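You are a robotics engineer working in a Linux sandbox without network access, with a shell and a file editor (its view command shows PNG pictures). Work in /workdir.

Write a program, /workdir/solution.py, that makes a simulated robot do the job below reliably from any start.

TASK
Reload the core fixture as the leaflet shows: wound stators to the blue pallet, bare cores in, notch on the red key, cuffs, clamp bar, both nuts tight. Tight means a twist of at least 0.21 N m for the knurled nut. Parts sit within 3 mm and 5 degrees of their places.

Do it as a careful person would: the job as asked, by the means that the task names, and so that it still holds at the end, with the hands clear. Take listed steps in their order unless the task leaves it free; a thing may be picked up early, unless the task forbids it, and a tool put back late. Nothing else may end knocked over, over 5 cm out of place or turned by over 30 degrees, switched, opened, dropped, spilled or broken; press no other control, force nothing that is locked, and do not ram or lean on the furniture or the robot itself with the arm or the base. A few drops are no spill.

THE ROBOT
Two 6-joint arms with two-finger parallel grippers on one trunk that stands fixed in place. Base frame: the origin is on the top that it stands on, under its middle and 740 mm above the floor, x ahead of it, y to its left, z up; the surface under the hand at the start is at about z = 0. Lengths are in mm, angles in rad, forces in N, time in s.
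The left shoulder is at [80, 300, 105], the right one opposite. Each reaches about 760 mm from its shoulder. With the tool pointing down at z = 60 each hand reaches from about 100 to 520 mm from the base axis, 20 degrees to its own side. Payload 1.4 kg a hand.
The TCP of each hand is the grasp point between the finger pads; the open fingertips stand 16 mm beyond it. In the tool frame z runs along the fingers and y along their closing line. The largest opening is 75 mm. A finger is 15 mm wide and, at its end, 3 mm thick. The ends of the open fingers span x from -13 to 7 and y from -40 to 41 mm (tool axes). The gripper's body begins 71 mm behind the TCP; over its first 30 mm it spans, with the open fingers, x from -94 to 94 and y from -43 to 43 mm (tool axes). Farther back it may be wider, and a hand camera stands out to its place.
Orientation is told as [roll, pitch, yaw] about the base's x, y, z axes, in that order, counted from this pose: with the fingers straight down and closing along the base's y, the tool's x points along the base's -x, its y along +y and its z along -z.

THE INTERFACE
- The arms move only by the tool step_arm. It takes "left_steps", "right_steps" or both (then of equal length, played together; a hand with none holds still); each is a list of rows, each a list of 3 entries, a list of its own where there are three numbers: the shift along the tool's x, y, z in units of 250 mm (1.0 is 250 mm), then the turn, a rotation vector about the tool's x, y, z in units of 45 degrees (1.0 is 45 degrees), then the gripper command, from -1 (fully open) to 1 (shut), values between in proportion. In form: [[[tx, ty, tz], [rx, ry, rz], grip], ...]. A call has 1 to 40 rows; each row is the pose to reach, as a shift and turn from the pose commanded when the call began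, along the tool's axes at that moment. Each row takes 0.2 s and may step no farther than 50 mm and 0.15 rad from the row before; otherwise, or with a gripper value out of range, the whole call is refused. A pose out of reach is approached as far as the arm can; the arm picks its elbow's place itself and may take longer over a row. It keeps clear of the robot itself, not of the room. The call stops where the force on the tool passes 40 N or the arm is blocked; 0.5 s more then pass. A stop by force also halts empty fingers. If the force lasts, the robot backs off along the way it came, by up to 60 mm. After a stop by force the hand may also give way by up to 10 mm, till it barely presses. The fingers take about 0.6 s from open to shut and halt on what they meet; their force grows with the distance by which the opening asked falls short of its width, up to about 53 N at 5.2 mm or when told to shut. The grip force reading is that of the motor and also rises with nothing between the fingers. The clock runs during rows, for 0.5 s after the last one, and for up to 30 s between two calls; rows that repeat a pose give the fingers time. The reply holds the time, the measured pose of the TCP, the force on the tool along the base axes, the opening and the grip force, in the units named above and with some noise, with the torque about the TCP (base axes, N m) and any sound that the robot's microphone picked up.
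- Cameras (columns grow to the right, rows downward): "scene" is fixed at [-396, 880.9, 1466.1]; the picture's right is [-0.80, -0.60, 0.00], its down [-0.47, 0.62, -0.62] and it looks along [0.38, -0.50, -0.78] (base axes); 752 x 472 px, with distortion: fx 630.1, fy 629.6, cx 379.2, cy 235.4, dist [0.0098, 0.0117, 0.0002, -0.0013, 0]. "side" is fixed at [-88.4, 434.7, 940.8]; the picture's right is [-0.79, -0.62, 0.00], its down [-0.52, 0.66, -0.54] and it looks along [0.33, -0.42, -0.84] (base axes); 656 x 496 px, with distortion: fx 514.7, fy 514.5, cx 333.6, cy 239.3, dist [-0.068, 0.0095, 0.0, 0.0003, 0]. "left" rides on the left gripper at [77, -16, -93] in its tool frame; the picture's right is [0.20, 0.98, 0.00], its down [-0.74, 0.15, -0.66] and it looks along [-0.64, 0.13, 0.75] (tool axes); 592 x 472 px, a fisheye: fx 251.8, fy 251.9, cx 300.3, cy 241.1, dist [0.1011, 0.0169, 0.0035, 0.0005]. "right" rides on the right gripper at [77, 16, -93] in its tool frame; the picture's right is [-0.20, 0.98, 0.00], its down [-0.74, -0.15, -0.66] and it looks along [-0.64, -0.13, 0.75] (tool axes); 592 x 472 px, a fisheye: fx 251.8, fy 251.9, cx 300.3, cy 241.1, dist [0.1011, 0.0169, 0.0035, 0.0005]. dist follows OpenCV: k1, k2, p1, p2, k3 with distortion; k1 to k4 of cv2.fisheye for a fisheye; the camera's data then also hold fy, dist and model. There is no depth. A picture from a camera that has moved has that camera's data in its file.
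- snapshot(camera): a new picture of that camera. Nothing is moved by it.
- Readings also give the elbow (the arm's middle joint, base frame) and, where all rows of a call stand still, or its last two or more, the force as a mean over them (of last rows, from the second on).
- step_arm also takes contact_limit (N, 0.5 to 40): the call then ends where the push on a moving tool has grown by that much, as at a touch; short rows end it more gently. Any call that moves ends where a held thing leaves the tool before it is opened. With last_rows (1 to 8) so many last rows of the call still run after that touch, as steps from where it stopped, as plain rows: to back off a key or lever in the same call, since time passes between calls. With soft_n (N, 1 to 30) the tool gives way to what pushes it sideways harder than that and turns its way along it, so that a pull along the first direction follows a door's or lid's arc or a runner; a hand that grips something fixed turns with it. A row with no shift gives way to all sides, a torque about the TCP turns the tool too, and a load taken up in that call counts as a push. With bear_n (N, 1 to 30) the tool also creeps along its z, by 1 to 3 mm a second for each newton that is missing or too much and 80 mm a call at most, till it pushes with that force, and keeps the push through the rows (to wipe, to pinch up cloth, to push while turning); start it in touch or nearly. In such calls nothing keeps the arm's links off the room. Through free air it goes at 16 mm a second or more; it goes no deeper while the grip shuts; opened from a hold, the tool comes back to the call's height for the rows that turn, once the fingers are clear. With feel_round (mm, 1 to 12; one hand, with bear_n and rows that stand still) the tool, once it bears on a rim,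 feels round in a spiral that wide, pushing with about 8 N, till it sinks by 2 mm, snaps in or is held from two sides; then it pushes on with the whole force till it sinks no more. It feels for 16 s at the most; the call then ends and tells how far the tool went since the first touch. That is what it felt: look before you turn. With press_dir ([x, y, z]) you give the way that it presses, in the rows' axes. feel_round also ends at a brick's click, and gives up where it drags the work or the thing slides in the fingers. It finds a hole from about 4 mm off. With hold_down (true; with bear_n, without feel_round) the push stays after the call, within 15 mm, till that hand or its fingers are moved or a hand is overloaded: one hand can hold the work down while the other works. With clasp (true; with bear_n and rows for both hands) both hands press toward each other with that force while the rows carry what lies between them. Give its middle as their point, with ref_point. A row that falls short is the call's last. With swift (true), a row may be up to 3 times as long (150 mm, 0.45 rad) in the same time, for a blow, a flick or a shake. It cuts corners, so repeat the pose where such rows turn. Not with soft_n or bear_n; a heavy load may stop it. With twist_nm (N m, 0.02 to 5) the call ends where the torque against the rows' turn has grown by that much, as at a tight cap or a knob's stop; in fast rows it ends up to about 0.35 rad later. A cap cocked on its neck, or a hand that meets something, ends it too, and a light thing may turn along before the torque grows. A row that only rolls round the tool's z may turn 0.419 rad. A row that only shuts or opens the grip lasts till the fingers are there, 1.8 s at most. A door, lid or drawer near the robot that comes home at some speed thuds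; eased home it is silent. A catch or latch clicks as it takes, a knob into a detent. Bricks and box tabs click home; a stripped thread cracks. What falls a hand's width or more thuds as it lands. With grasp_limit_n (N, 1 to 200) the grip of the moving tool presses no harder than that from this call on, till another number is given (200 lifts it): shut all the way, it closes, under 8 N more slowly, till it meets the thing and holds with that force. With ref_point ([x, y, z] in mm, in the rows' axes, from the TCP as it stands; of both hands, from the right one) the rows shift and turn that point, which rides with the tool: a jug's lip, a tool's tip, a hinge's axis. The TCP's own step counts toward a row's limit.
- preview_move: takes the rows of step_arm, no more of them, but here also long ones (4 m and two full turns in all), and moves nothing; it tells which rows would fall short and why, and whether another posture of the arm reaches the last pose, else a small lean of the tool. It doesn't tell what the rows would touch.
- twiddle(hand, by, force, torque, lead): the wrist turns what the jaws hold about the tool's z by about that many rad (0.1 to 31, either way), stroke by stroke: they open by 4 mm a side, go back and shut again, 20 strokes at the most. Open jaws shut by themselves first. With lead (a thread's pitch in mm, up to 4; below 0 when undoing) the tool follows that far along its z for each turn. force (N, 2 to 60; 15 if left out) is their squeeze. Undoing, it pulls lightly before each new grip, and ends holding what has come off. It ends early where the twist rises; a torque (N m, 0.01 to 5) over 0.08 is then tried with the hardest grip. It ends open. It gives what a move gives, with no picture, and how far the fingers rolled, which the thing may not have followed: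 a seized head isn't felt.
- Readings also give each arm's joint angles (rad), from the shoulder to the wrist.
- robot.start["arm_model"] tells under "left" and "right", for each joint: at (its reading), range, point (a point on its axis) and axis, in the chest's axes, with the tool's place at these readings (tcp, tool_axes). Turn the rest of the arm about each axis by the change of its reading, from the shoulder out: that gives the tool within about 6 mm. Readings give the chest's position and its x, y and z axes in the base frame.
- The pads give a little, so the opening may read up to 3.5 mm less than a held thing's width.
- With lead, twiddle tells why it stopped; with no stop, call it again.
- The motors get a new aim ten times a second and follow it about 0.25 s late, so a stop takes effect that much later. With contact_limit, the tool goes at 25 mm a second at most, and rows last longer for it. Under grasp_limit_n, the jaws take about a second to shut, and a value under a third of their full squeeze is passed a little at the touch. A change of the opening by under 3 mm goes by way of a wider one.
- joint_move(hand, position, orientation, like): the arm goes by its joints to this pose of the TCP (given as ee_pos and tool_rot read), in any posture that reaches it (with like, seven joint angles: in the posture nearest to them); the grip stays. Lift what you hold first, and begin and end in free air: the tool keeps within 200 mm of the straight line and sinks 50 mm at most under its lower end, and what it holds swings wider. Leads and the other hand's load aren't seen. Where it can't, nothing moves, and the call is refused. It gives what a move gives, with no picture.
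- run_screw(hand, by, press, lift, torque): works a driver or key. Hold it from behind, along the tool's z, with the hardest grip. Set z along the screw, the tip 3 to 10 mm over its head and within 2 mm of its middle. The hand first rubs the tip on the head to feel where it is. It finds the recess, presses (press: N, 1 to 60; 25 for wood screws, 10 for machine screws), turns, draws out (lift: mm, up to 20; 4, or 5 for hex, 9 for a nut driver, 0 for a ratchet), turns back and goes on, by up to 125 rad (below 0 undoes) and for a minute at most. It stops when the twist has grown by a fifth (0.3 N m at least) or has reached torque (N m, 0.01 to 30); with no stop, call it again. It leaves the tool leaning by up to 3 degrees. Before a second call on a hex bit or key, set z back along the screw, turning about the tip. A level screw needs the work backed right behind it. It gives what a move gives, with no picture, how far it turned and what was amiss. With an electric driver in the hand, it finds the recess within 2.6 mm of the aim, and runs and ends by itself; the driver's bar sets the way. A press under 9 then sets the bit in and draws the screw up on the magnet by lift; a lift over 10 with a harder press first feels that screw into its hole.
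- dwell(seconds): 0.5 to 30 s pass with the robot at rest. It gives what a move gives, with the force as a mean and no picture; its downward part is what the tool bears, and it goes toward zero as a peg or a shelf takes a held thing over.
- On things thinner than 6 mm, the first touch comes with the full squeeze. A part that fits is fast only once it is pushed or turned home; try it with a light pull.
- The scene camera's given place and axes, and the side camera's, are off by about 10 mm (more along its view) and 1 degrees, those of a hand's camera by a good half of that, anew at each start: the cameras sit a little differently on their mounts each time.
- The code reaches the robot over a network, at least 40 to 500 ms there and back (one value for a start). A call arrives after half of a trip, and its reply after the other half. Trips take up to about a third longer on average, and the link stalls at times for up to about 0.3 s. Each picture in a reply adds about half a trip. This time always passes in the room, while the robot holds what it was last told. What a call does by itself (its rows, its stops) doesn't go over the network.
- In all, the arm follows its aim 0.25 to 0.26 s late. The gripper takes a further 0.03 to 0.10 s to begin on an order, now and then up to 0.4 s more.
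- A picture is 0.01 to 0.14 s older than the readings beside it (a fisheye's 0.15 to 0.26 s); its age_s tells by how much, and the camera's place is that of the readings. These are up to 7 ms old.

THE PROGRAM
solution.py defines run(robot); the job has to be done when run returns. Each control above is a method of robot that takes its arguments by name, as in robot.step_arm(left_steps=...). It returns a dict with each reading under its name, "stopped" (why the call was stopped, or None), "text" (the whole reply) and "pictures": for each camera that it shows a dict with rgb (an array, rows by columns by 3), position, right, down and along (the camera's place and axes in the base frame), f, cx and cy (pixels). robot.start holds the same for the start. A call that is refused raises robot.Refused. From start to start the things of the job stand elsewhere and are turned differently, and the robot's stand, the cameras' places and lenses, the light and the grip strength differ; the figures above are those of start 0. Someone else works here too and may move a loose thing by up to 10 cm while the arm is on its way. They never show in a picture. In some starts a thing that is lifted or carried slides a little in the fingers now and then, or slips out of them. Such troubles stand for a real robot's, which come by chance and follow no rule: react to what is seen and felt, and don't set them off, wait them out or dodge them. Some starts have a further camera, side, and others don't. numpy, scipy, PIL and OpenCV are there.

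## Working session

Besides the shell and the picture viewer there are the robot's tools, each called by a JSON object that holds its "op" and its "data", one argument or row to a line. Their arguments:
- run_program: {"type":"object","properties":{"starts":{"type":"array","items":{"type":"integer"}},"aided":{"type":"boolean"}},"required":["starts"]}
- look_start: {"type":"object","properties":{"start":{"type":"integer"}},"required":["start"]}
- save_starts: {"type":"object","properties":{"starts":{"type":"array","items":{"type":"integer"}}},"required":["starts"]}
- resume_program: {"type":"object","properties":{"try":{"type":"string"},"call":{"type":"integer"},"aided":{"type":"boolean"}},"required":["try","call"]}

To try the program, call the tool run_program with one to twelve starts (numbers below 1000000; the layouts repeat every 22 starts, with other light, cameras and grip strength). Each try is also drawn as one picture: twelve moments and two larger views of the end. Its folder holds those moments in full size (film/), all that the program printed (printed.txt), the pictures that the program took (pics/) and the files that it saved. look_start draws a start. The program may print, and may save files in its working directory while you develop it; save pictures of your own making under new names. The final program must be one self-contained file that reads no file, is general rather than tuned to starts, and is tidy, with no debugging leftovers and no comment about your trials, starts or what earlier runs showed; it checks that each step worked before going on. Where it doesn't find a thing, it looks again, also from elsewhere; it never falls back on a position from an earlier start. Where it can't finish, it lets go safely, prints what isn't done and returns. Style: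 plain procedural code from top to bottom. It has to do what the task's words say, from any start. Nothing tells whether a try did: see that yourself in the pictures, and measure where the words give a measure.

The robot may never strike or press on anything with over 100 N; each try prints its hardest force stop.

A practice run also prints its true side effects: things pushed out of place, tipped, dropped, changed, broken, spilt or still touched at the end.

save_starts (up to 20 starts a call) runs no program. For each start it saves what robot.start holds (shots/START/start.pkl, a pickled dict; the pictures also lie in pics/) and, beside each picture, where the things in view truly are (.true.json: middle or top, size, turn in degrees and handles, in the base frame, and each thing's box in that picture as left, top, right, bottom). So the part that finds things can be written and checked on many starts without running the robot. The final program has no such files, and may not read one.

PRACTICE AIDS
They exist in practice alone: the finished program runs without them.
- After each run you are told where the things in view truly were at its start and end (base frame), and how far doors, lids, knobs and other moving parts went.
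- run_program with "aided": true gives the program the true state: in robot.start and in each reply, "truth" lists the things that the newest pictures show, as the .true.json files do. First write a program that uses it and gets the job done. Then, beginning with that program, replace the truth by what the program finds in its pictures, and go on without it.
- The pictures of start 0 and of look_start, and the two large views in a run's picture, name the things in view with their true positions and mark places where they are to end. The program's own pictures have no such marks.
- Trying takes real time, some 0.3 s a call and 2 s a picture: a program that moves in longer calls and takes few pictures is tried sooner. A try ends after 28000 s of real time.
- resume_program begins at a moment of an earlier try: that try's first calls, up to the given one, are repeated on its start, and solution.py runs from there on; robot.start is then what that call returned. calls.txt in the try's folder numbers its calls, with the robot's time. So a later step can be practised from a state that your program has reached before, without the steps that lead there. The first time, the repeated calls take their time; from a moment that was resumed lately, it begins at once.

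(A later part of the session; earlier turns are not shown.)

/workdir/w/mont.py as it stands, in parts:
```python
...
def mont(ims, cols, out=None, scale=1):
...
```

```bash
cd /workdir; cat w/dev.py w/fake.py w/t14.py w/t13.py w/t16.py w/t9.py; ls start0/pics
```

```text
import build, pickle, time, sys
import numpy as np, cv2
import sol
from sol import *
from mont import mont
from truth import truth
cv2.setNumThreads(1)
np.set_printoptions(precision=2,suppress=True,linewidth=170)
def oldviews(run):
    L=pickle.load(open(f'/workdir/runs/{run}/log.pkl','rb')); o=[]
    for d in L:
        if d['kind']=='snap' and d['h'] in SIDE:
            h=d['h']; v=make_view(d['pictures'][h]); q=np.delete(np.array(d[h+'_joint angles']),2)
            v.update(hand=h,joints=q,way=np.clip((inverse(h,d['cmd'][h])-q)/0.004,-1,1),width=d[h+'_gripper_width']); o.append(v)
    return o
def canvas(v,s=2,mask=False):
    im=v['rgb'][...,::-1].copy()
    if mask: im[v['clear']==0]=im[v['clear']==0]//2+np.array([0,0,90],np.uint8)
    return cv2.resize(im,None,fx=s,fy=s,interpolation=cv2.INTER_CUBIC)
def dots(im,uv,s=2,col=(0,255,0),r=14):
    for x,y in uv:
        if abs(x)<2000 and abs(y)<2000: cv2.circle(im,(int(((x+.5)*s-.5)*16),int(((y+.5)*s-.5)*16)),r,col,-1,cv2.LINE_AA,4)
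    return im
def drawstands(v,s=2,mask=False):
    im=canvas(v,s,mask)
    for n in belief['stands']:
        P,T=placed_edges(stand_pose(n),SHAPES[n]['edges']); k=~hidden(P,v['pose'][0],placed_solids(stand_pose(n),SHAPES[n]['solids'])); dots(im,pixels(v,P[k]),s)
    return im
def rzmap(V,poses,r0,r1,z0,z1,st=0.25,n=24,dmax=260,S=14,free=False):
    r,z=np.meshgrid(np.arange(r0,r1,st),np.arange(z1,z0,-st)); A=np.zeros(r.shape); N=np.zeros(r.shape)
    for v,pose in (zip(V,poses) if free else [(v,p) for v in V for p in poses]):
        if norm(v['pose'][0]-pose[0])>dmax: continue
        for a in np.arange(n)*2*np.pi/n:
            e=pose[1]@[np.cos(a),np.sin(a),0]; P=pose[0]+r[...,None]*e+z[...,None]*pose[1][:,2]; c=P[len(P)//2,P.shape[1]//2]
            u=pixels(v,P); ok=sample(v['clear'],u)
            if not ok.any(): continue
            t=pixels(v,c+cross(pose[1][:,2],e))-pixels(v,c); E=sample(v['edge'],u)/64
            s=np.maximum(2*E@across(t)-norm(E),0); A+=s/(s+8)*ok; N+=ok
    A/=N+1; A=(A-A.min())/(A.max()-A.min()+1e-9)
    im=cv2.applyColorMap((cv2.resize(A,None,fx=S*st,fy=S*st,interpolation=cv2.INTER_CUBIC).clip(0,1)*255).astype(np.uint8),cv2.COLORMAP_TURBO)
    for zz in range(int(np.ceil(z0/2))*2,int(z1),2):
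        y=int((z1-zz+st/2)*S); cv2.putText(im,str(zz),(0,y+4),0,0.4,(255,255,255),1)
        for rr in range(int(np.ceil(r0/2))*2,int(r1),2): cv2.circle(im,(int((rr-r0+st/2)*S),y),1,(255,255,255),-1)
    for rr in range(int(np.ceil(r0/2))*2,int(r1),2): cv2.putText(im,str(rr),(int((rr-r0+st/2)*S)-7,10),0,0.4,(255,255,255),1)
    return im
def fitxy(V,edges,c,yaw=0,free=(0,1),sched=(6,5,4,3,2,1.5,1,1),dmax=330):
    pose=(np.array(c,float),turn(2,yaw)); free=list(free)
    for reach in sched:
        H=np.eye(6)*1e-3;b=np.zeros(6);n=g=0
        for v in V:
            if norm(v['pose'][0]-pose[0])>dmax: continue
            a,p,s,h=match_edges(v,*placed_edges(pose,edges),pose[0],reach); H+=a;b+=p;n+=s;g+=h
        x=np.zeros(6); x[free]=np.linalg.solve(H[np.ix_(free,free)],b[free]); pose=nudge(pose,x)
    return pose,g/max(n,1)
def cal005(run):
    V=oldviews(run); reset_belief()
    for h in HANDS:
        own=[v for v in V if v['hand']==h]; fit_mount(h,[v for v in own if v['width']>70])
        for v in own: mask_gripper(v,mount_pose(h))
        hits=[localise(v,search=12000,keep=False) for v in own[:5]]; localise(own[int(np.argmax(hits))],search=12000)
        for v in own: localise(v,search=1000)
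    return [v for v in V if localise(v)]
def bundle(sets,model,g0,sched=(3,3,2,2,1.5,1.5,1,1,1),vs=(1.5,0.005),anchor=True,dmax=330):
    """sets: list of dict(V, pose, F, free); model(g)->(edges, solids). Fits g, poses, views."""
    names=list(g0); g=np.array([g0[k] for k in names],float); G0=g.copy(); n=len(g)
    for reach in sched:
        E,S=model(dict(zip(names,g))); dE=[(model(dict(zip(names,g+e*1e-3)))[0][:,:3]-E[:,:3])/1e-3 for e in np.eye(n)]; dE=np.array(dE)
        N=n+6*len(sets); H=np.eye(N)*0.02; b=np.zeros(N); b[:n]=0.02*(G0-g); keep=[]; hit=np.zeros(len(E)); cnt=np.zeros(len(E))
        for i,s in enumerate(sets):
            pose=s['pose']; idx=np.r_[np.arange(n),n+6*i+np.arange(6)]
            for j in range(6):
                if j not in s['free']: H[n+6*i+j,n+6*i+j]+=1e12
            for v in s['V']:
                if norm(v['pose'][0]-pose[0])>dmax: continue
                v.setdefault('dv',np.zeros(6)); P,T=placed_edges(pose,E); cover=placed_solids(pose,S)
                k=(sample(v['clear'],pixels(v,P))>0)&~hidden(P,v['pose'][0],cover)
                if k.sum()<10: continue
                P,T=P[k],T[k]; u=pixels(v,P); slope=(pixels(v,P[:,None]+.25*np.eye(3))-u[:,None])*4; al=(slope*T[...,None]).sum(1); nr=unit(al[:,::-1]*[1,-1])
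                st=np.arange(-int(5*reach)-1,int(5*reach)+2)*.5; e=sample(v['edge'],u[:,None]+st[:,None]*nr[:,None])/64; sg=np.maximum(2*(e*across(al)[:,None]).sum(-1)-norm(e),0)
                a,c,d=sg[:,:-2],sg[:,1:-1],sg[:,2:]; me=(c>=a)*(c>d)*c/(c+5)*np.exp(-.5*(st[1:-1]/reach)**2); be=np.arange(len(P)),me.argmax(1); a,c,d=a[be],c[be],d[be]
                tr=(me[be]>0)*c**2/(c**2+9); off=np.where(tr>0,st[1:-1][be[1]]+.25*(a-d)/np.minimum(a-2*c+d,-1e-6),0); w=tr/(1+(2*off/reach)**2)/reach**2
                hit[k]+=tr*np.exp(-off**2/2); cnt[k]+=1
                gain=(slope*nr[:,None]).sum(-1); Jo=np.hstack([gain,cross(P-pose[0],gain)]); Jg=((dE[:,k]@pose[1].T)*gain).sum(-1).T; J=np.hstack([Jg,Jo]); Jc=-Jo
                pr=np.diag(1/np.array([vs[0]]*3+[vs[1]]*3)**2); Hc=(Jc.T*w)@Jc+pr; bc=(Jc.T*w)@off-pr@v['dv']
                if anchor and s.get('F') is not None:
                    Pf,Tf=placed_edges(s['F'],SHAPES['fixture']['edges']); kf=~hidden(Pf,v['pose'][0],placed_solids(s['F'],SHAPES['fixture']['solids'])); a1,b1,_,_=match_edges(v,Pf[kf],Tf[kf],pose[0],min(reach,1.5)); Hc=Hc+a1; bc=bc-b1
                C=(Jc.T*w)@J; H[np.ix_(idx,idx)]+=(J.T*w)@J-C.T@np.linalg.solve(Hc,C); b[idx]+=(J.T*w)@off-C.T@np.linalg.solve(Hc,bc); keep.append((v,Hc,bc,C,idx,pose[0]))
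        x=np.linalg.solve(H,b); g=g+x[:n]
        for i,s in enumerate(sets): s['pose']=nudge(s['pose'],x[n+6*i:n+6*i+6])
        for v,Hc,bc,C,idx,c in keep:
            d=np.linalg.solve(Hc,bc-C@x[idx]); v['dv']=v['dv']+d; v['pose']=nudge(v['pose'],lever(v['pose'][0]-c)@d)
    sd=np.sqrt(np.diag(np.linalg.inv(H)))[:n]
    print(' '.join('%s=%.2f(%.2f)'%(k,a,b_) for k,a,b_ in zip(names,g,sd)),'hit %.2f'%(hit.sum()/cnt.sum()))
    return dict(zip(names,g)),hit,cnt
def circ(r,z,x=0,y=0,n=48):
    a=np.arange(n)*2*np.pi/n; return np.stack([x+r*np.cos(a),y+r*np.sin(a),z+0*a,-np.sin(a),np.cos(a),0*a],1)
def seg(a,b,n):
    a,b=np.array(a,float),np.array(b,float); t=(np.arange(n)+.5)[:,None]/n; return np.hstack([a+(b-a)*t,np.tile(unit(b-a),(n,1))])
def rect(a,b,z,n=24,m=24): return np.vstack([seg([a,b,z],[-a,b,z],n),seg([-a,b,z],[-a,-b,z],m),seg([-a,-b,z],[a,-b,z],n),seg([a,-b,z],[a,b,z],m)])
def survey_views(run):
    V=oldviews(run); assert calibrate(V)
    for v in V: localise(v)
    for h in HANDS:
        own=[v for v in V if v['hand']==h]; bench=np.median([np.median(chroma(v['rgb'])[v['clear']>0][::9],0) for v in own],0)
        for v in own: add_colours(v,bench)
    return V
NAMES={'small wound stator':'stator','small bare core':'core','nylon cuff':'cuff','knurled nut':'nut','clamp bar':'bar'}
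def align(A,B):
    """rigid map of truth points B onto found points A (lists of xy), by icp"""
    A=np.array(A)[:,:2]; B=np.array(B)[:,:2]; R=np.eye(2); t=np.zeros(2)
    for lim in (25,15,6,4):
        D=norm((B@R.T+t)[:,None]-A[None]); k=D.min(1)<lim; a=A[D.argmin(1)[k]]; b=B[k]
        U,_,Vt=np.linalg.svd((a-a.mean(0)).T@(b-b.mean(0))); R=U@Vt; t=a.mean(0)-R@b.mean(0)
    M=np.eye(3); M[:2,:2]=R; return np.r_[t,0],M
def drawpart(im,v,kind,pose,s=2,col=(0,255,0)):
    sh=SHAPES[kind]; eye=v['pose'][0]
    if 'rings' in sh: P,_=placed_edges(facing(pose,eye)[0],outline(sh,2.5,sh['walls'][0][0]/max(norm(cross(eye-pose[0],pose[1][:,2])),40)))
    else: P,_=placed_edges(pose,sh.get('edges',sh['probes']))
    return dots(im,pixels(v,P[~hidden(P,eye,placed_solids(pose,sh['solids']))]),s,col,r=11)
prepare_shapes()
def compare(s,verbose=True):
    T=[t for t in truth(s%22) if t['name'] in NAMES]; P=world['parts']; M=align([p['pose'][0] for p in P],[t['centre'] for t in T]); out=[]; used=set()
    for t in T:
        c=carry(M,np.array([t['centre']]))[0]; k=NAMES[t['name']]; c[2]-=16*(k=='bar'); C=[p for p in P if p['kind']==k and norm(p['pose'][0]-c)<20]
        if not C: out.append('MISS %s %s'%(k,t['centre'])); continue
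        p=C[0]; used.add(id(p)); e=p['pose'][0]-c; dt=np.degrees(tilt_of(p['pose']))-t['tilt']; dy=0
        if k=='core': dy=(np.degrees(heading_of(p['pose'])-heading_of(M))-t['yaw']-90+180)%360-180
        if norm(e)>3 or abs(dt)>6 or abs(dy)>3 or p['score']<.45: out.append('%s s%.2f e%s dt%d dy%d'%(k,p['score'],e.round().astype(int).tolist(),dt,dy))
    out+=['FALSE %s %s %.2f'%(p['kind'],p['pose'][0].round(),p['score']) for p in P if id(p) not in used]
    return '; '.join(out)
def plan_picture(scale=1):
    im=np.zeros(BENCH.shape[:2]+(3,),np.uint8); im[...]=np.clip(world['room'],0,60)[...,None]*2; im[world['room']==0]=(0,0,255)
    im[nearest(BENCH+6*UP,all_solids())<2]=(0,160,0); im[nearest(BENCH+17*UP,all_solids())<0]=(0,255,255)
    return np.ascontiguousarray(im[::-1,::-1])
from wrap import records
def runviews(run,want=None):
    """views of a logged run by call number, with state and fits"""
    pics={}; V={}
    for r in records(run):
        if r[0]=='call' and r[2]=='snapshot' and (want is None or r[1] in want): pics[r[1]]=list(r[4]['pictures'].values())[0]
        if r[0]=='map': room=r[3]['world'].get('room')
        if r[0]=='look' and r[1] in pics:
            v=make_view(pics.pop(r[1])); v.update(r[3],state=r[4],fits=[],n=r[1]); belief.update(r[4]['belief']); aim_view(v); v['mount']=mount_pose(v['hand']); mask_gripper(v,v['mount']); add_colours(v,r[4]['world'][v['hand']]); V[r[1]]=v
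        if r[0]=='fit' and r[1] in V: V[r[1]]['fits'].append(r[2:])
    return V
def use(v): belief.update(v['state']['belief']); world.update(v['state']['world']); arms.update(v['state']['arms'])
def shot(v,s=3,half=100,over=True,stands=True,at=None,gain=1):
    use(v); im=drawstands(v,s) if over and stands else canvas(v,s); c=np.array([296,236.])
    for kind,pose,score,held in v['fits']:
        if held: pose=compose(v['tool'],pose)
        c=pixels(v,pose[0])
        if over: drawpart(im,v,kind,pose,s,(255,0,255))
    if at is not None: c=pixels(v,at)
    x,y=np.clip(c,half,[592-half,472-half]).astype(int); im=im[(y-half)*s:(y+half)*s,(x-half)*s:(x+half)*s].copy()
    if gain!=1: im=(255*(im/255.)**(1/gain)).astype(np.uint8)
    cv2.putText(im,str(v['n']),(5,20),0,.7,(0,255,255),2); return im
def surveyviews(run):
    if run<'011': return oldviews(run)
    pics=[]
    for r in records(run):
        if r[0]=='call' and r[2]=='snapshot': pics.append(list(r[4]['pictures'].values())[0])
        if r[0]=='map': return [dict(make_view(p),**m) for p,m in zip(pics,r[2])]
from dev import *
import wrap, os
class Fake:
    class Refused(Exception): pass
    def __init__(s):
        s.p={h:(np.array([398.,295*SIDE[h],118]),TOOL_DOWN.copy()) for h in HANDS}; s.w={h:75. for h in HANDS}; s.start=s.r(); s.rows=0
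    def r(s):
        d=dict(stopped=None,text='',pictures={},clock=0)
        for h in HANDS:
            q=inverse(h,s.p[h])-(FRICTION*arms[h]['way']+sag(h,inverse(h,s.p[h])) if arms else 0); p=forward(h,q)[0]
            d.update({h+'_ee_pos':p[0].tolist(),h+'_tool_rot':Rotation.from_matrix(p[1]@TOOL_DOWN).as_euler('xyz').tolist(),h+'_gripper_width':s.w[h],h+'_contact_force':[0,0,0],h+'_wrist_torque':[0,0,0]})
        return d
    def step_arm(s,**k):
        for h in HANDS:
            R=k.get(h+'_steps')
            if not R: continue
            assert len(R)<=40; last=(np.zeros(3),np.eye(3)); s.rows+=len(R)
            for t,r,g in R:
                n=(np.array(t)*250,from_vector(np.array(r)*np.pi/4)); assert norm(n[0]-last[0])<50 and norm(to_vector(n[1]@last[1].T))<.15 and abs(g)<=1; last=n
            s.p[h]=compose(s.p[h],last); s.w[h]=max((1-g)*37.5,SHAPES[s.L.plan['part']['kind']]['width']-1.5 if hasattr(s.L,'plan') and g==1 else 0)
        return s.r()
    def joint_move(s,hand,position,orientation): s.p[hand]=(np.array(position),Rotation.from_euler('xyz',orientation).as_matrix()@TOOL_DOWN); return s.r()
    def twiddle(s,**k): return dict(s.r(),text='twist rose')
    def snapshot(s,camera): return dict(stopped=None,text='',pictures={camera:PIC})
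PIC=[d for d in pickle.load(open('/workdir/runs/007_start112/log.pkl','rb')) if d['kind']=='snap' and d['h']=='right'][2]['pictures']['right']
def fmap(views):
    b,w=pickle.load(open(f'/workdir/w/map{sys.argv[1]}.pkl','rb')); belief.update(b); world.update(w); return True
def floc(view,*a,**k): aim_view(view); view['fit']=(0,0,0); return 0
sol.map_bench=fmap; sol.localise=floc; sol.track_part=lambda kind,pose,*a,**k:(pose,.9)
os.makedirs('/tmp/fk',exist_ok=True); os.chdir('/tmp/fk'); F=Fake()
def work(L): F.L=L; sol.run(L)
wrap.guarded(F,sol,work); print(F.rows,'rows')
from dev import *
N=[int(a) for a in sys.argv[2:]]; V=runviews(sys.argv[1],N)
mont([shot(V[n],3,90,o,gain=1.3) for o in (False,True) for n in N],len(N),'a.png')
from dev import *
from wrap import records
np.set_printoptions(precision=0)
for run in sys.argv[1:2]:
  for r in records(run):
    if r[0]=='cmd' and int(sys.argv[2])<=r[1]<=int(sys.argv[3]):
        _,n,h,(a0,q0),aims,q,way,kind,ok=r
        print(n,h[0],kind,'ask',np.round((aims[-1]-q0)*1e3).astype(int),'moved',np.round((q-q0)*1e3).astype(int),'lag',np.round((aims[-1]-q)*1e3).astype(int),'way',np.round(way).astype(int))
from dev import *
import re
for r in records(sys.argv[1]):
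    if r[0]=='call' and r[1] in map(int,sys.argv[2:]):
        print(r[1],r[2],{k:(len(v) if isinstance(v,list) else v) for k,v in r[3].items()},r[4]['stopped'],[l for l in r[4]['text'].split('\n') if not re.match(r'(left|right)_|chest|clock',l)], [ (k,r[4][k]) for k in r[4] if 'right_' in k and ('pos' in k or 'joint' in k or 'elbow' in k or 'rot' in k)])
from dev import *
ims=[]
for s in (112,115,117,118,124,125,126,129):
    V=oldviews(f'007_start{s}'); t0=time.time(); ok=map_bench(V); F=stand_pose('fixture'); P=compose(invert(F),stand_pose('pallet'))
    print(s,ok,'%.1f'%(time.time()-t0),P[0],'%.3f'%heading_of(P),world['fixed'][-1,:3],compare(s)); ims.append(plan_picture())
mont(ims,2,'a.png')
000_left.json
000_left.png
000_right.json
000_right.png
000_scene.json
000_scene.png
000_side.json
000_side.png
```

View /workdir/start0/pics/000_side.png

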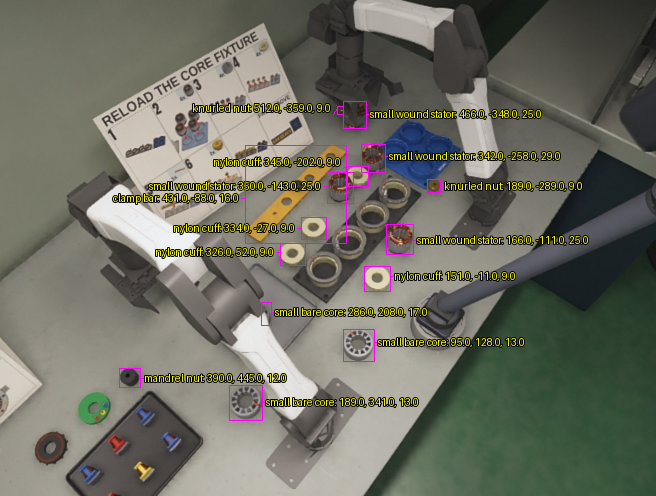

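```bash
cd /workdir; ls runs/012_start0 runs/012_start0/film; cat runs/012_start0/trace.txt | cut -c1-200 | head -230
```

```text
runs/012_start0:
calls.txt
film
film.png
log.pk
pics
printed.txt
sol_used.txt
solution.py
trace.txt

runs/012_start0/film:
00_0s.png
01_28s.png
02_46s.png
03_102s.png
04_135s.png
05_172s.png
06_207s.png
07_262s.png
08_340s.png
09_433s.png
10_509s.png
11_619s.png
[40] map True 114s stator[ 343. -143.   26.]0.61; stator[ 335. -257.   30.]0.59; stator[ 158. -112.   23.]0.53; stator[ 460. -346.   27.]0.41; core[ 87. 127.  12.]0.67; core[178. 342.  11.]0.59; core[
[40] plan stator [ 335.  -257.3   30.5] t15 y134 right c3 seat ('stator', 1) th0.0 
[42]  find True s0.59 d [ 1.   0.5 -2.9] r [ 2.5  0.1 -0. ] t12 loc[468. 326.   6.]
[42] plan stator [ 336.1 -256.8   27.6] t12 y134 right c-0 seat ('stator', 1) th0.0 
[44]  shut at [-1.4 -1.6 -0.4]
[45]  width 55.5
[46]    move [21.3 68.3 29.2] r[-11.2   4.7  32.4] F [ 1.4 -0.7 -4.9] w55.5
[47]    move [ 0.6  0.7 37.7] r[ 0.1 -0.  -0.2] F [ 0.  -0.4 -1.5] w55.5
[48]  hold True s0.58 d [-0.9 -0.2 -0.1] r [ 0.8 -1.   0. ] loc[310. 200.   4.] now [ 1.7 -0.8 38.9] r[-1.  -0.6 -0.7]
[49]    move [-0.7  0.9 13.2] r[-0.   0.1  0.1] F [ 0.1  0.8 -2.4] w55.5
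[50]  hold True s0.63 d [-1.  -0.2 -0.7] r [-0.3 -0.6 -0. ] loc[292. 190.   1.] now [-0.4  1.1 13.8] r[ 1.2 -0.1  0.1]
[51]    move [ 2.5  0.7 13.6] r[ 1.  -0.7  0.1] F [ 1.2  0.5 -3.3] w55.5
[52]    move [ 1.3 -0.2 13.7] r[ 0.6 -0.4  0.3] F [ 0.4  0.5 -2.5] w55.5
[53]    move [ 1.1  0.3 12.1] r[0.8 0.  0.2] F [-3.7 -0.2  3.8] w55.5
[54]    move [ 0.4 -0.5  1.1] r[ 0.4  0.1 -0.2] F [ 2.3 -1.9  5.7] w55.4
[57]  find True s0.61 d [ 0.8 -0.6  0.9] r [-0.5 -3.8 -0. ] t4 loc[351. 236.   2.]
[57] plan stator [ 158.2 -112.1   22.8] t0 y150 right c3 seat ('stator', 3) th0.2 
[59]  find True s0.43 d [ 1.8  3.5 -1.6] r [-1.2 -0.8  0. ] t1 loc[374. 202.   6.]
[59] plan stator [ 159.9 -108.6   21.2] t1 y150 right c-1 seat ('stator', 3) th0.2 
[62]  shut at [-0.6 -0.3  0.6]
[63]  width 55.4
[65]    move [-3.3 -1.2 40.2] r[-0.2  0.1  0. ] F [ 2.6  0.9 -0.2] w55.4
[66]  hold True s0.68 d [ 0.7 -0.1 -5. ] r [-1.3 -3.   0.2] loc[290. 179.   1.] now [-3.6  0.5 45.6] r[-0.3 -3.6  0.2]
[67]    move [-2.9 -0.4 13.6] r[ 0.   0.6 -0.1] F [-0.1  0.1  3.4] w55.4
[68]  hold True s0.70 d [ 0.6 -0.2 -4.6] r [-1.7 -2.7  0.3] loc[286. 179.   2.] now [-2.1 -0.4 13.7] r[ 0.5  0.5 -0.1]
[69]    move [-1.8 -0.3 14. ] r[ 0.6  0.5 -0.1] F [0.4 0.5 1.2] w55.4
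[70]    move [-1.8 -0.4 14. ] r[ 0.5  0.6 -0.1] F [ 0.1  0.9 -1.6] w55.4
[71]    move [-1.6 -0.7 14.1] r[ 0.4  0.5 -0.1] F [ 0.   0.9 -1.8] w55.4
[72]    move [-1.6 -0.8 14.1] r[ 0.5  0.4 -0.1] F [ 0.6  1.2 -0.3] w55.4
[73]    move [-1.5 -0.8 14.1] r[ 0.5  0.4 -0.1] F [ 0.  -0.1 -1.2] w55.4
[74]    move [-1.2 -1.1 12.5] r[ 0.5  2.3 -0.1] F [-1.9 -0.2  6.7] w55.8
[75]    move [-0.9 -0.1 12.2] r[-0.2 -1.1 -0. ] F [ 0.2 -0.5 14.6] w55.8
[78]  find True s0.70 d [ 4.2 -1.2  9.1] r [ 3.3 16.3  1.2] t17 loc[382. 229.   1.]
[78] plan stator [ 343.3 -142.5   25.8] t0 y-64 right c4 seat ('stator', 2) th0.1 
[80]  find True s0.53 d [-0.7  1.3 -1.3] r [ 0.4  2.1 -0. ] t2 loc[324. 237.   2.]
[80] plan stator [ 342.6 -141.2   24.6] t2 y-64 right c-1 seat ('stator', 2) th0.1 
[82]  shut at [-2.2  1.  -0.9]
[83]  width 55.5
[85]    move [-3.2 -0.9 37.5] r[0.1 0.9 0.2] F [-0.7  0.1 -1.8] w55.5
[86]  hold True s0.72 d [-1.5 -0.4 -0.1] r [-0.9 -1.2  0.1] loc[176. 109.   1.] now [-1.6 -2.9 38.5] r[-0.3 -0.8  0.2]
[87]    move [-2.9  0.5 14.1] r[ 0.1  0.8 -0.1] F [-1.3 -0.2  2.6] w55.5
[88]  hold True s0.73 d [-1.5 -0.5 -0.1] r [-0.5 -1.   0.1] loc[144.  92.   1.] now [-2.7  0.9 14.2] r[0.2 1.2 0. ]
[89]    move [-3.   0.5 14.2] r[ 0.2  1.1 -0.1] F [ 0.   0.6 -1.2] w55.5
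[90]    move [-3.1  0.1 14.2] r[ 0.   1.  -0.1] F [-0.4  0.1 -1.6] w55.5
[91]    move [-2.9 -0.2 14.1] r[ 0.   1.  -0.2] F [ 0.5 -0.7 -0.9] w55.5
[92]    move [-2.6 -0.1 14.3] r[ 0.   1.  -0.1] F [-0.6 -0.5 -1.7] w55.5
[93]    move [-2.5 -0.1 14.3] r[ 0.   1.  -0.1] F [ 0.3 -0.5 -0.5] w55.5
[94]    move [-2.6 -0.6 12.9] r[ 0.6  2.3 -0. ] F [-1.9 -0.1  5.9] w55.5
[95]    move [-2.2 -0.3 13. ] r[-0.9 -0.5  0.1] F [ 1.7 -2.4 13.5] w55.5
[98]  find True s0.79 d [ 3.6 -2.8  8.5] r [ 6.3 15.3 -0.5] t17 loc[181. 108.   4.]
[98] plan stator [ 459.6 -346.    26.7] t0 y-15 right c4 seat ('stator', 0) th0.1 
[100]  find True s0.67 d [ 0.5  1.8 -4.9] r [-0.7  0.6 -0. ] t1 loc[281. 176.   3.]
[100] plan stator [ 460.2 -344.2   21.9] t1 y-15 right c2 seat ('stator', 0) th0.0 
[102]  shut at [ 0.1 -0.7 -0.4]
[103]  width 55.3
[105]    move [-1.5  1.5 37.1] r[ 0.3  0.3 -0.3] F [-1.7  0.4 -2.5] w55.3
[106]  hold True s0.65 d [ 0.2 -0.4 -1.9] r [-0.8  0.4  0. ] loc[113.  42.   1.] now [-3.2  2.2 39.4] r[ 1.2  0.1 -0.3]
[107]    move [-2.6 -0.3 13.4] r[-0.1  0.5 -0.1] F [-0.2 -1.2  2.4] w55.3
[108]  hold True s0.69 d [ 0.3 -0.3 -2. ] r [-1.2  0.1  0. ] loc[93. 37.  1.] now [-3.  -0.2 12.8] r[ 0.   0.2 -0.1]
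[109]    move [-3.  -1.1 13.2] r[-0.1  0.2 -0.2] F [ 1.7  0.5 -0.4] w55.3
[110]    move [-3.  -1.2 13.1] r[-0.1  0.2 -0.2] F [-0.5 -0.8 -1.6] w55.3
[111]    move [ 0.3 -0.9 13. ] r[ 0.1 -0.6 -0.2] F [-0.5 -1.1 -2.4] w55.3
[112]    move [-0.1 -1.4 13. ] r[ 0.1 -0.6 -0.3] F [ 1.  -0.6 -1.3] w55.3
[113]    move [-0.  -1.  12.9] r[ 0.1 -0.6 -0.3] F [-1.8  0.7 -2.1] w55.3
[114]    move [-1.8 -0.3  5.2] r[ 0.7  1.1 -0.2] F [-2.   0.3 -2.1] w55.3
[115]    move [-0.9 -0.1  1.7] r[ 0.2 -0.3 -0.2] F [ 1.8 -4.4  3.3] w55.3
[118]  find True s0.70 d [-1.4  0.2  1.6] r [-2.4 -0.3 -0. ] t2 loc[96. 50.  1.]
[118] plan core [276.9 208.6  13.3] t0 y68 left c6 seat ('core', 3) th0.0 
[121]  find True s0.55 d [-0.1 -0.2  1.4] r [-0.1  1.2  0.1] t1 loc[261. 176.   0.]
[121] plan core [276.8 208.4  14.6] t1 y68 left c1 seat ('core', 3) th0.0 
[123]  shut at [-1.6  1.3 -1.6]
[124]  width 55.4
[126]    move [ 0.3 -0.8 40.6] r[ 0.   0.1 -0.1] F [-2.6  3.5 -4.9] w55.4
[127]  hold True s0.44 d [-0.6  0.3 -2. ] r [-0.5  0.1  0. ] loc[314. 170.   3.] now [ 1.3 -1.2 40.7] r[ 0.3 -0.4  0. ]
[128]    move [-2.1 -0.9 13.7] r[-0.2  0.1 -0.3] F [-0.5  0.6 -1.3] w55.4
[129]  hold True s0.41 d [ 0.3  0.2 -2.5] r [-1.3  1.4 -0.5] loc[261. 131.   4.] now [-2.1 -0.1 13.6] r[ 1.3 -0.7  0.1]
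[130]    move [-0.8 -1.5 13.8] r[ 0.9 -1.   0.1] F [ 0.4  0.  -2.8] w55.4
[131]    move [-0.  -1.1 13.8] r[ 1.  -1.3  0.3] F [-0.2  0.9 -3. ] w55.4
[132]    move [-1.2 -0.3  7.1] r[ 2.1 -0.5  0.1] F [-1.   1.6 -1.5] w55.4
[133]    move [-0.4 -1.4  0.7] r[-0.5 -0.3 -0.1] F [ 1.1 -4.2  1.7] w55.2
[136]  find True s0.46 d [ 0.3 -3.6 -3.2] r [-2.1 -0.4 -0.3] t2 loc[459. 265.   2.]
[136] plan core [178.  341.8  11.1] t0 y-160 left c6 seat ('core', 2) th0.0 
[138]  find True s0.50 d [-2.4  1.9 -1.2] r [1.3 1.4 0.1] t2 loc[0. 0. 0.]
[138] plan core [175.6 343.7   9.9] t2 y-160 left c2 seat ('core', 2) th0.0 
[142]  shut at [-0.6 -2.2 -0.7]
[143]  width 55.4
[145]    move [-4.6  0.5 38.3] r[-0.1  0.6 -0.7] F [-0.1  0.  -1.2] w55.4
[146]  hold True s0.51 d [-0.3  0.2 -0.9] r [-0.5  0.9 -0.2] loc[247. 158.   5.] now [-5.9  0.7 36.4] r[ 0.9 -0.  -0.8]
[147]    move [-1.1 -0.5 14.2] r[-0.3  0.3 -0.2] F [-0.6 -1.1 -2. ] w55.4
[148]  hold True s0.51 d [-0.1  0.2 -1.2] r [-0.   0.8  0.1] loc[217. 138.   5.] now [ 0.9  0.9 14.2] r[-0.1  0.6 -0.3]
[149]    move [ 0.  -1.7 13.7] r[-0.7  0.9 -0.3] F [-0.4  0.2 -2.9] w55.4
[150]    move [ 0.2 -2.  13.9] r[-0.6  0.7 -0.3] F [ 0.9 -1.  -1.5] w55.4
[151]    move [-0.5 -0.6 13.9] r[-0.3  0.8 -0.3] F [-0.4  0.  -3.2] w55.4
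[152]    move [ 0.1 -1.1 14. ] r[-0.4  0.5 -0.4] F [-1.3  4.  -3.5] w55.4
[153]    move [-0.3 -1.1 14. ] r[-0.4  0.6  0.1] F [-0.7  0.8 -3.6] w55.4
[154]    move [-0.7  0.   6.7] r[0.7 1.  0.1] F [-1.1  3.3 -3.2] w55.4
[155]    move [-0.5 -0.6 -0.4] r[-0.3  0.2  0.2] F [ 1.5 -5.5  1.5] w55.4
[158]  find True s0.44 d [ 0.2 -0.1 -0.8] r [-1.7 -0.5  0.1] t2 loc[315. 209.   4.]
[158] plan core [ 86.6 127.4  11.9] t0 y-17 right c6 seat ('core', 0) th0.0 
[161]  find False s0.35 d [0. 0. 0.] r [0. 0. 0.] t0 loc[61. 35.  3.]
[161] plan core [463.9 253.    8. ] t0 y-67 left c7 seat ('core', 1) th0.0 
[165]  find True s0.54 d [-0.6  1.2  0.5] r [0.4 1.1 0. ] t1 loc[0. 0. 0.]
[165] plan core [463.3 254.2   8.5] t1 y-67 left c2 seat ('core', 1) th0.0 
[167]  shut at [-0.1  1.6  1.1]
[168]  width 55.3
[170]    move [-3.4 -1.8 35.9] r[-1.   0.1 -0.2] F [-1.4  2.2 -3. ] w55.3
[171]  hold True s0.48 d [-0.6  0.4  1.8] r [ 0.4  0.1 -0.6] loc[359. 206.   7.] now [-4.  -0.7 31.6] r[-0.9 -0.2  0.1]
[172]    move [-3.5  1.1 12.9] r[ 0.1  0.4 -0.2] F [ 1.3 -4.2 -1. ] w55.3
[173]  hold True s0.49 d [-0.5  0.3  1.6] r [ 0.7  0.2 -0.4] loc[333. 237.   5.] now [-3.8  1.3 12.2] r[ 0.   0.1 -0.5]
[174]    move [ 0.4 -1.5 11.5] r[-0.4 -1.1 -0.2] F [ 0.5 -1.5 -2.1] w55.3
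[175]    move [-0.1 -1.5 11.5] r[-0.4 -1.1 -0.4] F [ 0.7 -2.1 -2.4] w55.3
[176]    move [ 0.7 -1.1 11.3] r[-0.2 -1.4  0. ] F [ 1.3 -3.1 -1.3] w55.3
[177]    move [ 0.4 -1.3 11.3] r[-0.3 -1.3  0.1] F [ 1.5 -2.4 -1.3] w55.3
[178]    move [ 0.2 -1.2 11.3] r[-0.2 -1.2  0. ] F [ 0.3 -1.2 -2.3] w55.3
[179]    move [ 0.4 -1.4  8.8] r[-0.  -1.2  0.1] F [-2.1  4.9 -3.1] w55.3
[180]    move [ 0.7 -1.4  6. ] r[-1.3  0.1  0.1] F [-0.4 -0.1  3.5] w55.3
[183]  find True s0.49 d [-1.7  0.5  4.1] r [-13.8  -9.3  -0.4] t17 loc[380. 283.   2.]
[183] plan cuff [143.5 -11.6   8.4] t0 y-15 right c2 seat ('cuff', 1) th0.0 
[186]  find True s0.51 d [-0.1  1.5  0. ] r [ 1.8 -0.6 -0. ] t2 loc[121.  73.   3.]
[186] plan cuff [143.4 -10.1   8.4] t2 y-15 right c-4 seat ('cuff', 1) th0.0 
[188]  shut at [-0.7 -1.4 -0.1]
[189]  width 50.4
[191]    move [-0.  -0.8 39.4] r[ 0.   0.3 -0. ] F [1.3 2.5 1. ] w50.4
[192]  hold False s0.11 d [0. 0. 0.] r [0. 0. 0.] loc[272. 192.   3.] now [ 0.8 -1.1 40. ] r[ 0.  -0.  -0.1]
[193]    move [-2.  -1.6 13.8] r[-0.1  0.6 -0.1] F [-0.1 -0.1  2.9] w50.4
[194]  hold False s0.10 d [0. 0. 0.] r [0. 0. 0.] loc[269. 188.   2.] now [-1.8 -1.8 14.2] r[-0.1  0.5 -0.1]
[195]    move [-1.  -2.1 14.5] r[-0.2  0.5 -0.2] F [ 0.1 -1.1  0.4] w50.4
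[196]    move [-0.5 -2.3 14.5] r[-0.2  0.4 -0.3] F [-1.1 -1.1 -0.5] w50.4
[197]    move [-1.1 -0.2 14.2] r[ 0.2  0.5 -0.2] F [-0.9 -0.9 -0.2] w50.4
[198]    move [-0.8  0.4 14.3] r[ 0.5  0.4 -0.2] F [ 0.  -0.2  0. ] w50.4
[199]    move [-0.8  0.4 14.4] r[ 0.4  0.4 -0.2] F [-0.3 -0.2  0.3] w50.4
[200]    move [-1.3  0.8 13.2] r[-0.3  1.1 -0.1] F [-2.4 -0.8  6.6] w50.4
[201]    move [-0.5  0.  12.4] r[ 0.4 -0.7  0.3] F [-0.4  1.4 14.2] w50.4
[204]  find True s0.68 d [-3.6  4.9  1.6] r [-10.1 -11.4   0.7] t15 loc[374. 267.   2.]
[204] plan cuff [ 338.3 -201.9    8. ] t0 y-15 right c4 seat ('cuff', 2) th0.1 
[206]  find True s0.78 d [ 0.7  0.3 -1.6] r [-0.6 -1.4  0. ] t1 loc[228. 171.   1.]
[206] plan cuff [ 339.1 -201.6    6.3] t1 y-15 right c-0 seat ('cuff', 2) th0.0 
[208]  find True s0.80 d [-0.3  0.1  0.1] r [-0.3  0.4 -0. ] t1 loc[231. 172.   1.]
[208] plan cuff [ 338.7 -201.5    6.4] t1 y-15 right c-0 seat ('cuff', 2) th0.0 
[210]  shut at [-0.6  0.7  0. ]
[211]  width 50.5
[213]    move [-2.8 -0.4 35.3] r[-0.3  0.6  0.1] F [2.4 3.  1.5] w50.5
[214]  hold False s0.15 d [0. 0. 0.] r [0. 0. 0.] loc[156. 107.   4.] now [-3.1 -1.6 33.4] r[-0.7  0.7  0.3]
[215]    move [-1.8 -0.3 11.9] r[-0.   0.4  0.4] F [-0.5  1.5  0.3] w50.5
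[216]  hold False s0.10 d [0. 0. 0.] r [0. 0. 0.] loc[142.  93.   1.] now [-2.  -0.1 11.9] r[-0.   0.4  0.3]
[217]    move [-0.9  0.7 12.1] r[0.  0.  0.3] F [-0.7 -1.7  0.2] w50.3
[218]    move [ 0.2  0.4 12.2] r[ 0.  -0.3  0.3] F [-1.1  0.1 -0.1] w50.3
[219]    move [-0.4  0.2  7.3] r[-0.8  0.2  0.4] F [-0.3 -0.8  0.6] w50.3
[220]    move [-1.   0.2  0.4] r[-0.3 -0.2  0.3] F [1.2 3.5 3.2] w50.3
[223]  find True s0.51 d [ 0.1 -0.3  0.7] r [ 0.7 -0.7  0. ] t1 loc[204. 146.   3.]
[223] plan cuff [325.9 -26.5   7.8] t0 y-100 right c5 seat ('cuff', 0) th0.0 
[225]  find True s0.76 d [ 0.3  0.5 -0.9] r [-1.3 -0.5 -0. ] t1 loc[321. 204.   1.]
[225] plan cuff [326.2 -26.    6.9] t1 y-100 right c-0 seat ('cuff', 0) th0.0 
[227]  shut at [0.9 1.1 0.6]
[228]  width 50.9
[230]    move [-1.2 -0.8 39.5] r[ 0.1  0.  -0.2] F [2.5 1.1 1.8] w50.9
[231]  hold True s0.87 d [ 2.1 -0.3 -0.5] r [ 0.1  0.2 -0. ] loc[260. 183.   2.] now [-1.3  1.7 41.3] r[ 0.5 -0.1 -0.4]
[232]    move [-0.9 -0.4 10.7] r[-0.4  0.6  0.4] F [-1.   1.4  1.8] w50.9
[233]  hold True s0.87 d [ 2.  -0.3 -0.5] r [ 0.1  0.2 -0. ] loc[216. 140.   1.] now [-0.6 -0.8 10.9] r[-0.4  0.5  0.4]
[234]    move [ 0.3 -0.4 11.1] r[-0.3  0.3  0.1] F [-1.  -0.4 -1. ] w50.9
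[235]    move [-2.4 -0.6  2.4] r[-0.9  3.   0.4] F [-1.8 -0.1 -1.5] w50.9
[236]    move [ 0.  -0.7 -2.2] r[-0.2 -0.2  0. ] F [2.2 0.9 1. ] w50.9
[239]  find True s0.61 d [-0.   6.1 -8.3] r [-2.9 -2.2  0. ] t4 loc[284. 205.   1.]
[239] plan cuff [318.1  52.6   8.2] t0 y-64 left c5 seat ('cuff', 3) th0.0 
[242]  find True s0.76 d [ 0.4  0.7 -0.9] r [-0.5 -0.8 -0. ] t1 loc[164. 134.   2.]
[242] plan cuff [318.5  53.3   7.3] t1 y-64 left c1 seat ('cuff', 3) th0.0 
[244]  shut at [-0.8  0.2  0. ]
[245]  width 50.7
[247]    move [-0.9  0.4 36.6] r[0.1 0.6 0. ] F [ 3.2 -2.9  0.9] w50.7
[248]  hold True s0.74 d [0.1 0.4 0.2] r [-0.5 -0.1 -0. ] loc[177. 106.   1.] now [ 0.3  0.3 36.3] r[-0.1  0.1  0.1]
[249]    move [-0.5  0.4 12. ] r[-0.1  0.2 -0.2] F [-0.2 -0.3  0.8] w50.7
[250]  hold True s0.76 d [0.1 0.4 0.1] r [-0.5 -0.3 -0. ] loc[148.  97.   1.] now [-0.2  0.4 12.1] r[-0.2  0.  -0.2]
[251]    move [ 0.7  0.3 12.2] r[-0.3 -0.1 -0.1] F [-0.3  0.2 -0.3] w50.7
[252]    move [-0.   0.2  6.3] r[ 0.6  0.5 -0.2] F [-0.2  1.2  1.8] w50.7
[253]    move [-0.2 -0.2  5.7] r[-0.3 -0.3 -0.3] F [ 2.6 -2.9  6.9] w50.7
[256]  find True s0.78 d [ 0.4 -1.6  0.5] r [-2.   0.5 -0. ] t2 loc[309. 184.   1.]
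[256] plan bar [423.2 -87.2  -0.5] t0 y2 right c1 seat ('bar', 0) th0.1 
[259]  find True s0.88 d [0.9 0.5 0.9] r [ 0.4  0.2 -0.2] t0 loc[41. 28.  0.]
[259] plan bar [424.1 -86.8   0.4] t0 y2 right c-3 seat ('bar', 0) th0.1 
[262]  shut at [-0.7 -1.2  2. ]
[263]  width 21.1
[265]    move [ 1.  -2.5 48.2] r[-0.5  0.4  0.2] F [ 3.5  1.9 -0.2] w21.1
[266]  hold True s0.82 d [ 1.  -0.2  1.2] r [ 0.1  0.1 -0.3] loc[288. 170.   4.] now [ 0.8 -3.4 45.6] r[-0.9  0.5  0.4]
[267]    move [ 0.9 -2.  21.1] r[-0.6  0.3 -0.2] F [ 2.6  2.5 -1.7] w21.1
[268]  hold True s0.83 d [ 1.  -0.2  1.2] r [ 0.1  0.1 -0.3] loc[279. 157.   1.] now [ 0.9 -2.1 21. ] r[-0.7  0.3 -0.2]
[269]    move [ 0.5 -0.8 20.7] r[-0.3  0.3 -0.2] F [-0.4 -0.9 -2.6] w21.1
[270]    move [ 0.2 -0.7 20.7] r[-0.3  0.4 -0.2] F [-0.6 -1.2 -3.2] w21.1
[271]    move [ 0.9 -1.2 20.7] r[-0.3  0.3 -0.3] F [-0.9 -1.2 -3.6] w21.1
[272]    move [-0.1 -0.3 20.9] r[-0.1  0.7 -0.3] F [ 0.1 -0.7 -2.7] w21.1
[273]    move [ 0.2 -0.5 20.9] r[-0.1  0.7 -0.4] F [-0.1 -0.9 -2.2] w21.1
[274]    move [ 0.1 -0.6 16.6] r[-0.7  1.2 -0.3] F [-1.2 -3.4 -1.7] w21.1
[275]    move [-0.5  0.8 13.6] r[ 1.2 -1.2  0.1] F [0.9 2.5 9.4] w21.2
[278]  find True s0.81 d [ 0.4 -0.4 10.9] r [-3.3 -0.8 -0.5] t3 loc[298. 166.   1.]
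[278] plan nut [ 505.6 -355.7    8.4] t0 y150 right c5 seat ('nut', 1) th0.0 
[280]  find True s0.74 d [ 1.2  2.5 -4.6] r [ 0.1  4.5 -0.1] t4 loc[228. 148.   4.]
[280] plan nut [ 506.8 -353.2    3.8] t4 y149 right c4 seat ('nut', 1) th0.0 
[282]  find True s0.75 d [-0.1  1.3 -3.7] r [ 2.5  0.2 -0.2] t5 loc[218. 142.   1.]
[282] plan nut [ 506.7 -351.9    0.1] t5 y149 right cinf seat ('nut', 1) th1.2 
[282] plan nut [ 182.7 -290.     9.2] t0 y150 right c8 seat ('nut', 0) th0.0 
[284]  find True s0.62 d [-0.4  3.8 -4.8] r [-2.   0.5  0. ] t2 loc[149.  61.   3.]
[284] plan nut [ 182.3 -286.2    4.4] t2 y150 right c15 seat ('nut', 0) th0.0 
[286]  find True s0.59 d [-0.5  0.8 -0.3] r [ 0.   3.  -0.1] t4 loc[147.  59.   1.]
[286] plan nut [ 181.8 -285.4    4.1] t4 y149 right c13 seat ('nut', 0) th0.0 
[289] PICK FAILED
[289] plan nut [ 181.8 -285.4    4.1] t4 y149 right c17 seat ('nut', 0) th0.0 
[292]  find True s0.62 d [-1.5 -1.9 -1.3] r [-1.5  1.7  0. ] t6 loc[234.  96.   3.]
[292] plan nut [ 180.3 -287.3    2.8] t6 y149 right c17 seat ('nut', 0) th0.0 
[295] PICK FAILED
[295] plan nut [ 180.3 -287.3    2.8] t6 y149 right c22 seat ('nut', 0) th0.0 
[298]  find True s0.62 d [ 0.6 -0.2  0.4] r [ 0.7 -2.3  0.1] t4 loc[266. 156.   5.]
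[298] plan nut [ 180.9 -287.5    3.3] t4 y149 right c15 seat ('nut', 0) th0.0 
[301] PICK FAILED
[301] plan nut [ 180.9 -287.5    3.3] t4 y149 right c20 seat ('nut', 0) th0.0 
[304]  find True s0.64 d [ 0.4  0.1 -0.2] r [-0.2 -5.9  0.2] t4 loc[143.  67.   1.]
[304] plan nut [ 181.3 -287.4    3.1] t4 y150 right c22 seat ('nut', 0) th0.0 
[306]  find True s0.84 d [ 5.5 -1.   0.6] r [0.7 0.6 0. ] t3 loc[267. 136.   2.]
[306] plan nut [ 186.8 -288.4    3.7] t3 y150 right c22 seat ('nut', 0) th0.0 
[306] REFUSED joint_move it found no way there; nothing moved
[308]  find True s0.72 d [-5.9  1.5 -2.5] r [2.6 2.  0.1] t1 loc[260. 131.   1.]
[308] plan nut [ 180.9 -286.8    1.2] t1 y150 right c14 seat ('nut', 0) th0.0 
[311]  find True s0.69 d [-0.6  0.5 -1.7] r [-1.1  1.3 -0. ] t1 loc[254. 131.   5.]
[311] plan nut [ 506.7 -351.9    0.1] t5 y149 right cinf seat ('nut', 0) th1.2 
[311] plan nut [ 506.7 -351.9    0.1] t5 y149 right cinf seat ('nut', 0) th1.2 
[311] plan nut [ 506.7 -351.9    0.1] t5 y149 right cinf seat ('nut', 0) th1.2 
[311] end 844s real 110s cpu
```

```bash
cd /workdir; ls runs/003_start0 runs/003_start0/pics runs/004_start15 runs/004_start15/pics | head -80; ls pics | head
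```

```text
runs/003_start0:
calls.txt
film
film.png
pics
printed.txt
solution.py

runs/003_start0/pics:
000_left.json
000_left.png
000_right.json
000_right.png
000_scene.json
000_scene.png
000_side.json
000_side.png
002_right.json
002_right.png
004_right.json
004_right.png
006_right.json
006_right.png
009_right.json
009_right.png
011_right.json
011_right.png
014_right.json
014_right.png
016_right.json
016_right.png
018_right.json
018_right.png
021_right.json
021_right.png
024_right.json
024_right.png
027_right.json
027_right.png
030_left.json
030_left.png
033_left.json
033_left.png
035_left.json
035_left.png
037_left.json
037_left.png
040_left.json
040_left.png

runs/004_start15:
pics

runs/004_start15/pics:
000_left.json
000_left.png
000_right.json
000_right.png
000_scene.json
000_scene.png
000_side.json
000_side.png
```

```bash
cd /workdir/w; cat mont.py; python - <<'E'
import cv2,glob
from mont import mont
fs=sorted(glob.glob('/workdir/runs/003_start0/pics/0[0-4][0-9]_*t.png'))[2:]
ims=[]
for f in fs:
    im=cv2.resize(cv2.imread(f),None,fx=.6,fy=.6); cv2.putText(im,f[-13:],(5,20),0,.6,(0,255,255),2); ims.append(im)
mont(ims,4,'a.png')
E
```

```text
import cv2, numpy as np, sys, pickle, json
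def mont(ims, cols, out=None, scale=1):
    h=max(i.shape[0] for i in ims); w=max(i.shape[1] for i in ims)
    rows=(len(ims)+cols-1)//cols
    M=np.zeros((rows*h,cols*w,3),np.uint8)
    for k,i in enumerate(ims):
        M[k//cols*h:k//cols*h+i.shape[0],k%cols*w:k%cols*w+i.shape[1]]=i
    if scale!=1: M=cv2.resize(M,None,fx=scale,fy=scale,interpolation=cv2.INTER_CUBIC if scale>1 else cv2.INTER_AREA)
    if out: cv2.imwrite(out,M)
    return M
```

View /workdir/w/a.png

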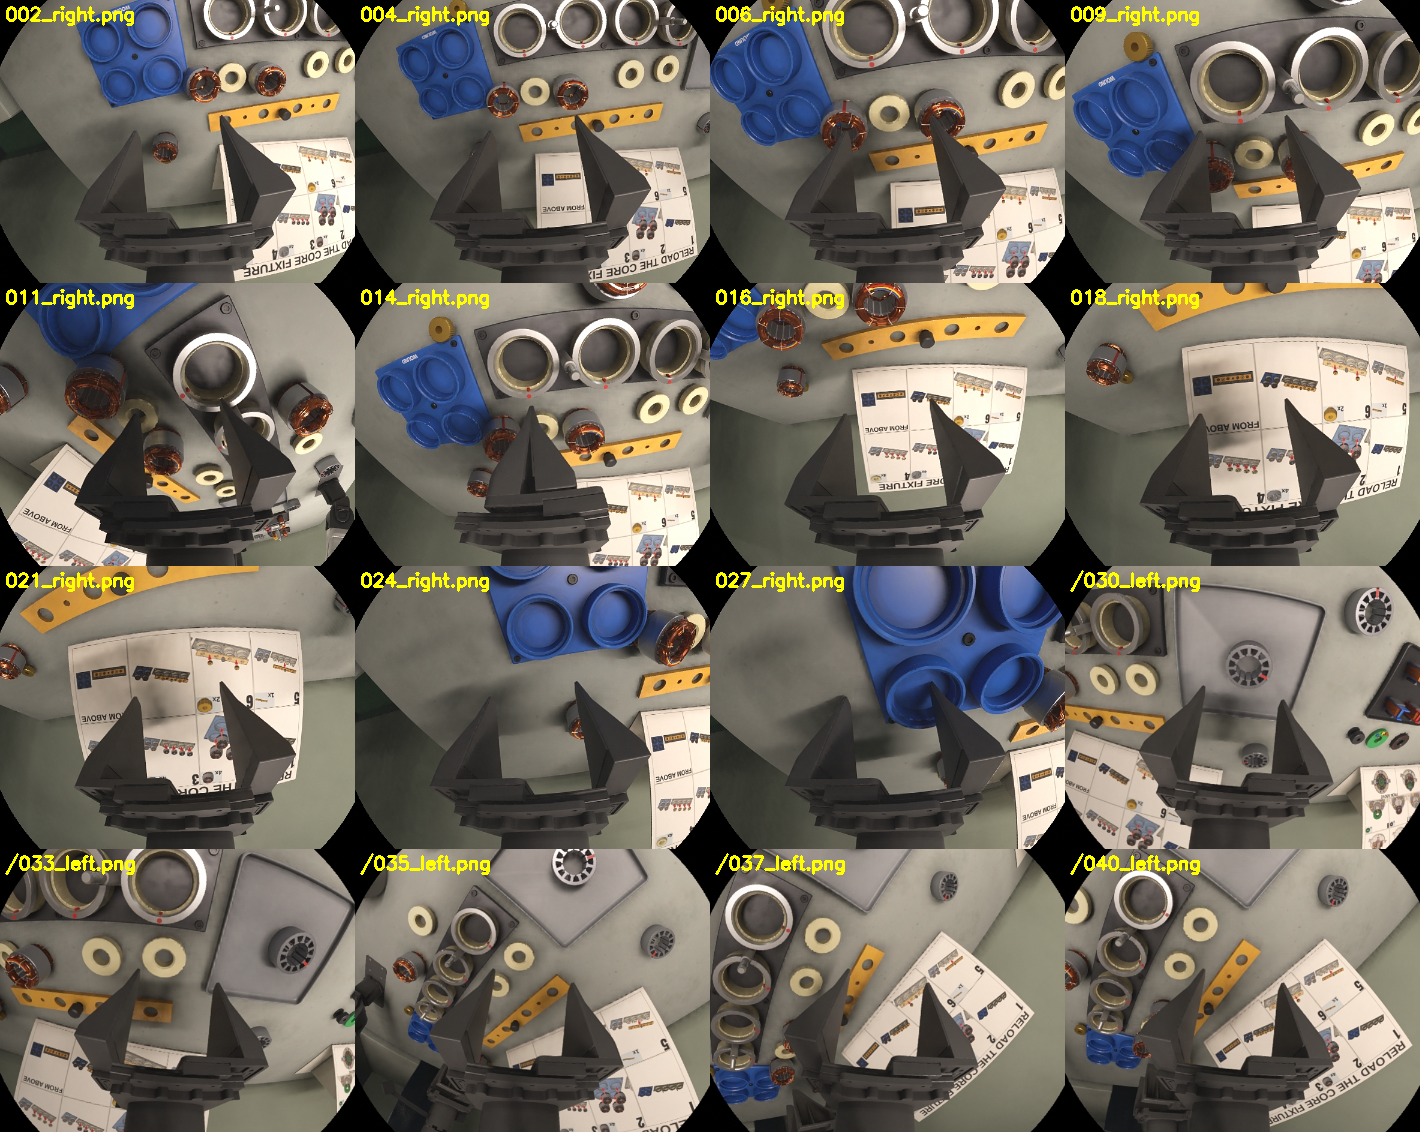

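```bash
cd /workdir/w; python - <<'E'
import cv2,glob
from mont import mont
a=cv2.imread('/workdir/runs/003_start0/pics/018_right.png')[90:380,180:580][::-1,::-1]
b=cv2.imread('/workdir/runs/003_start0/pics/021_right.png')[90:380,100:520][::-1,::-1]
c=cv2.imread('/workdir/start0/pics/000_side.png')[10:250,80:330]
mont([cv2.resize(a,None,fx=2.4,fy=2.4,interpolation=cv2.INTER_CUBIC),cv2.resize(b,None,fx=2.4,fy=2.4,interpolation=cv2.INTER_CUBIC)],1,'a.png')
E
```

```text
(no output)
```

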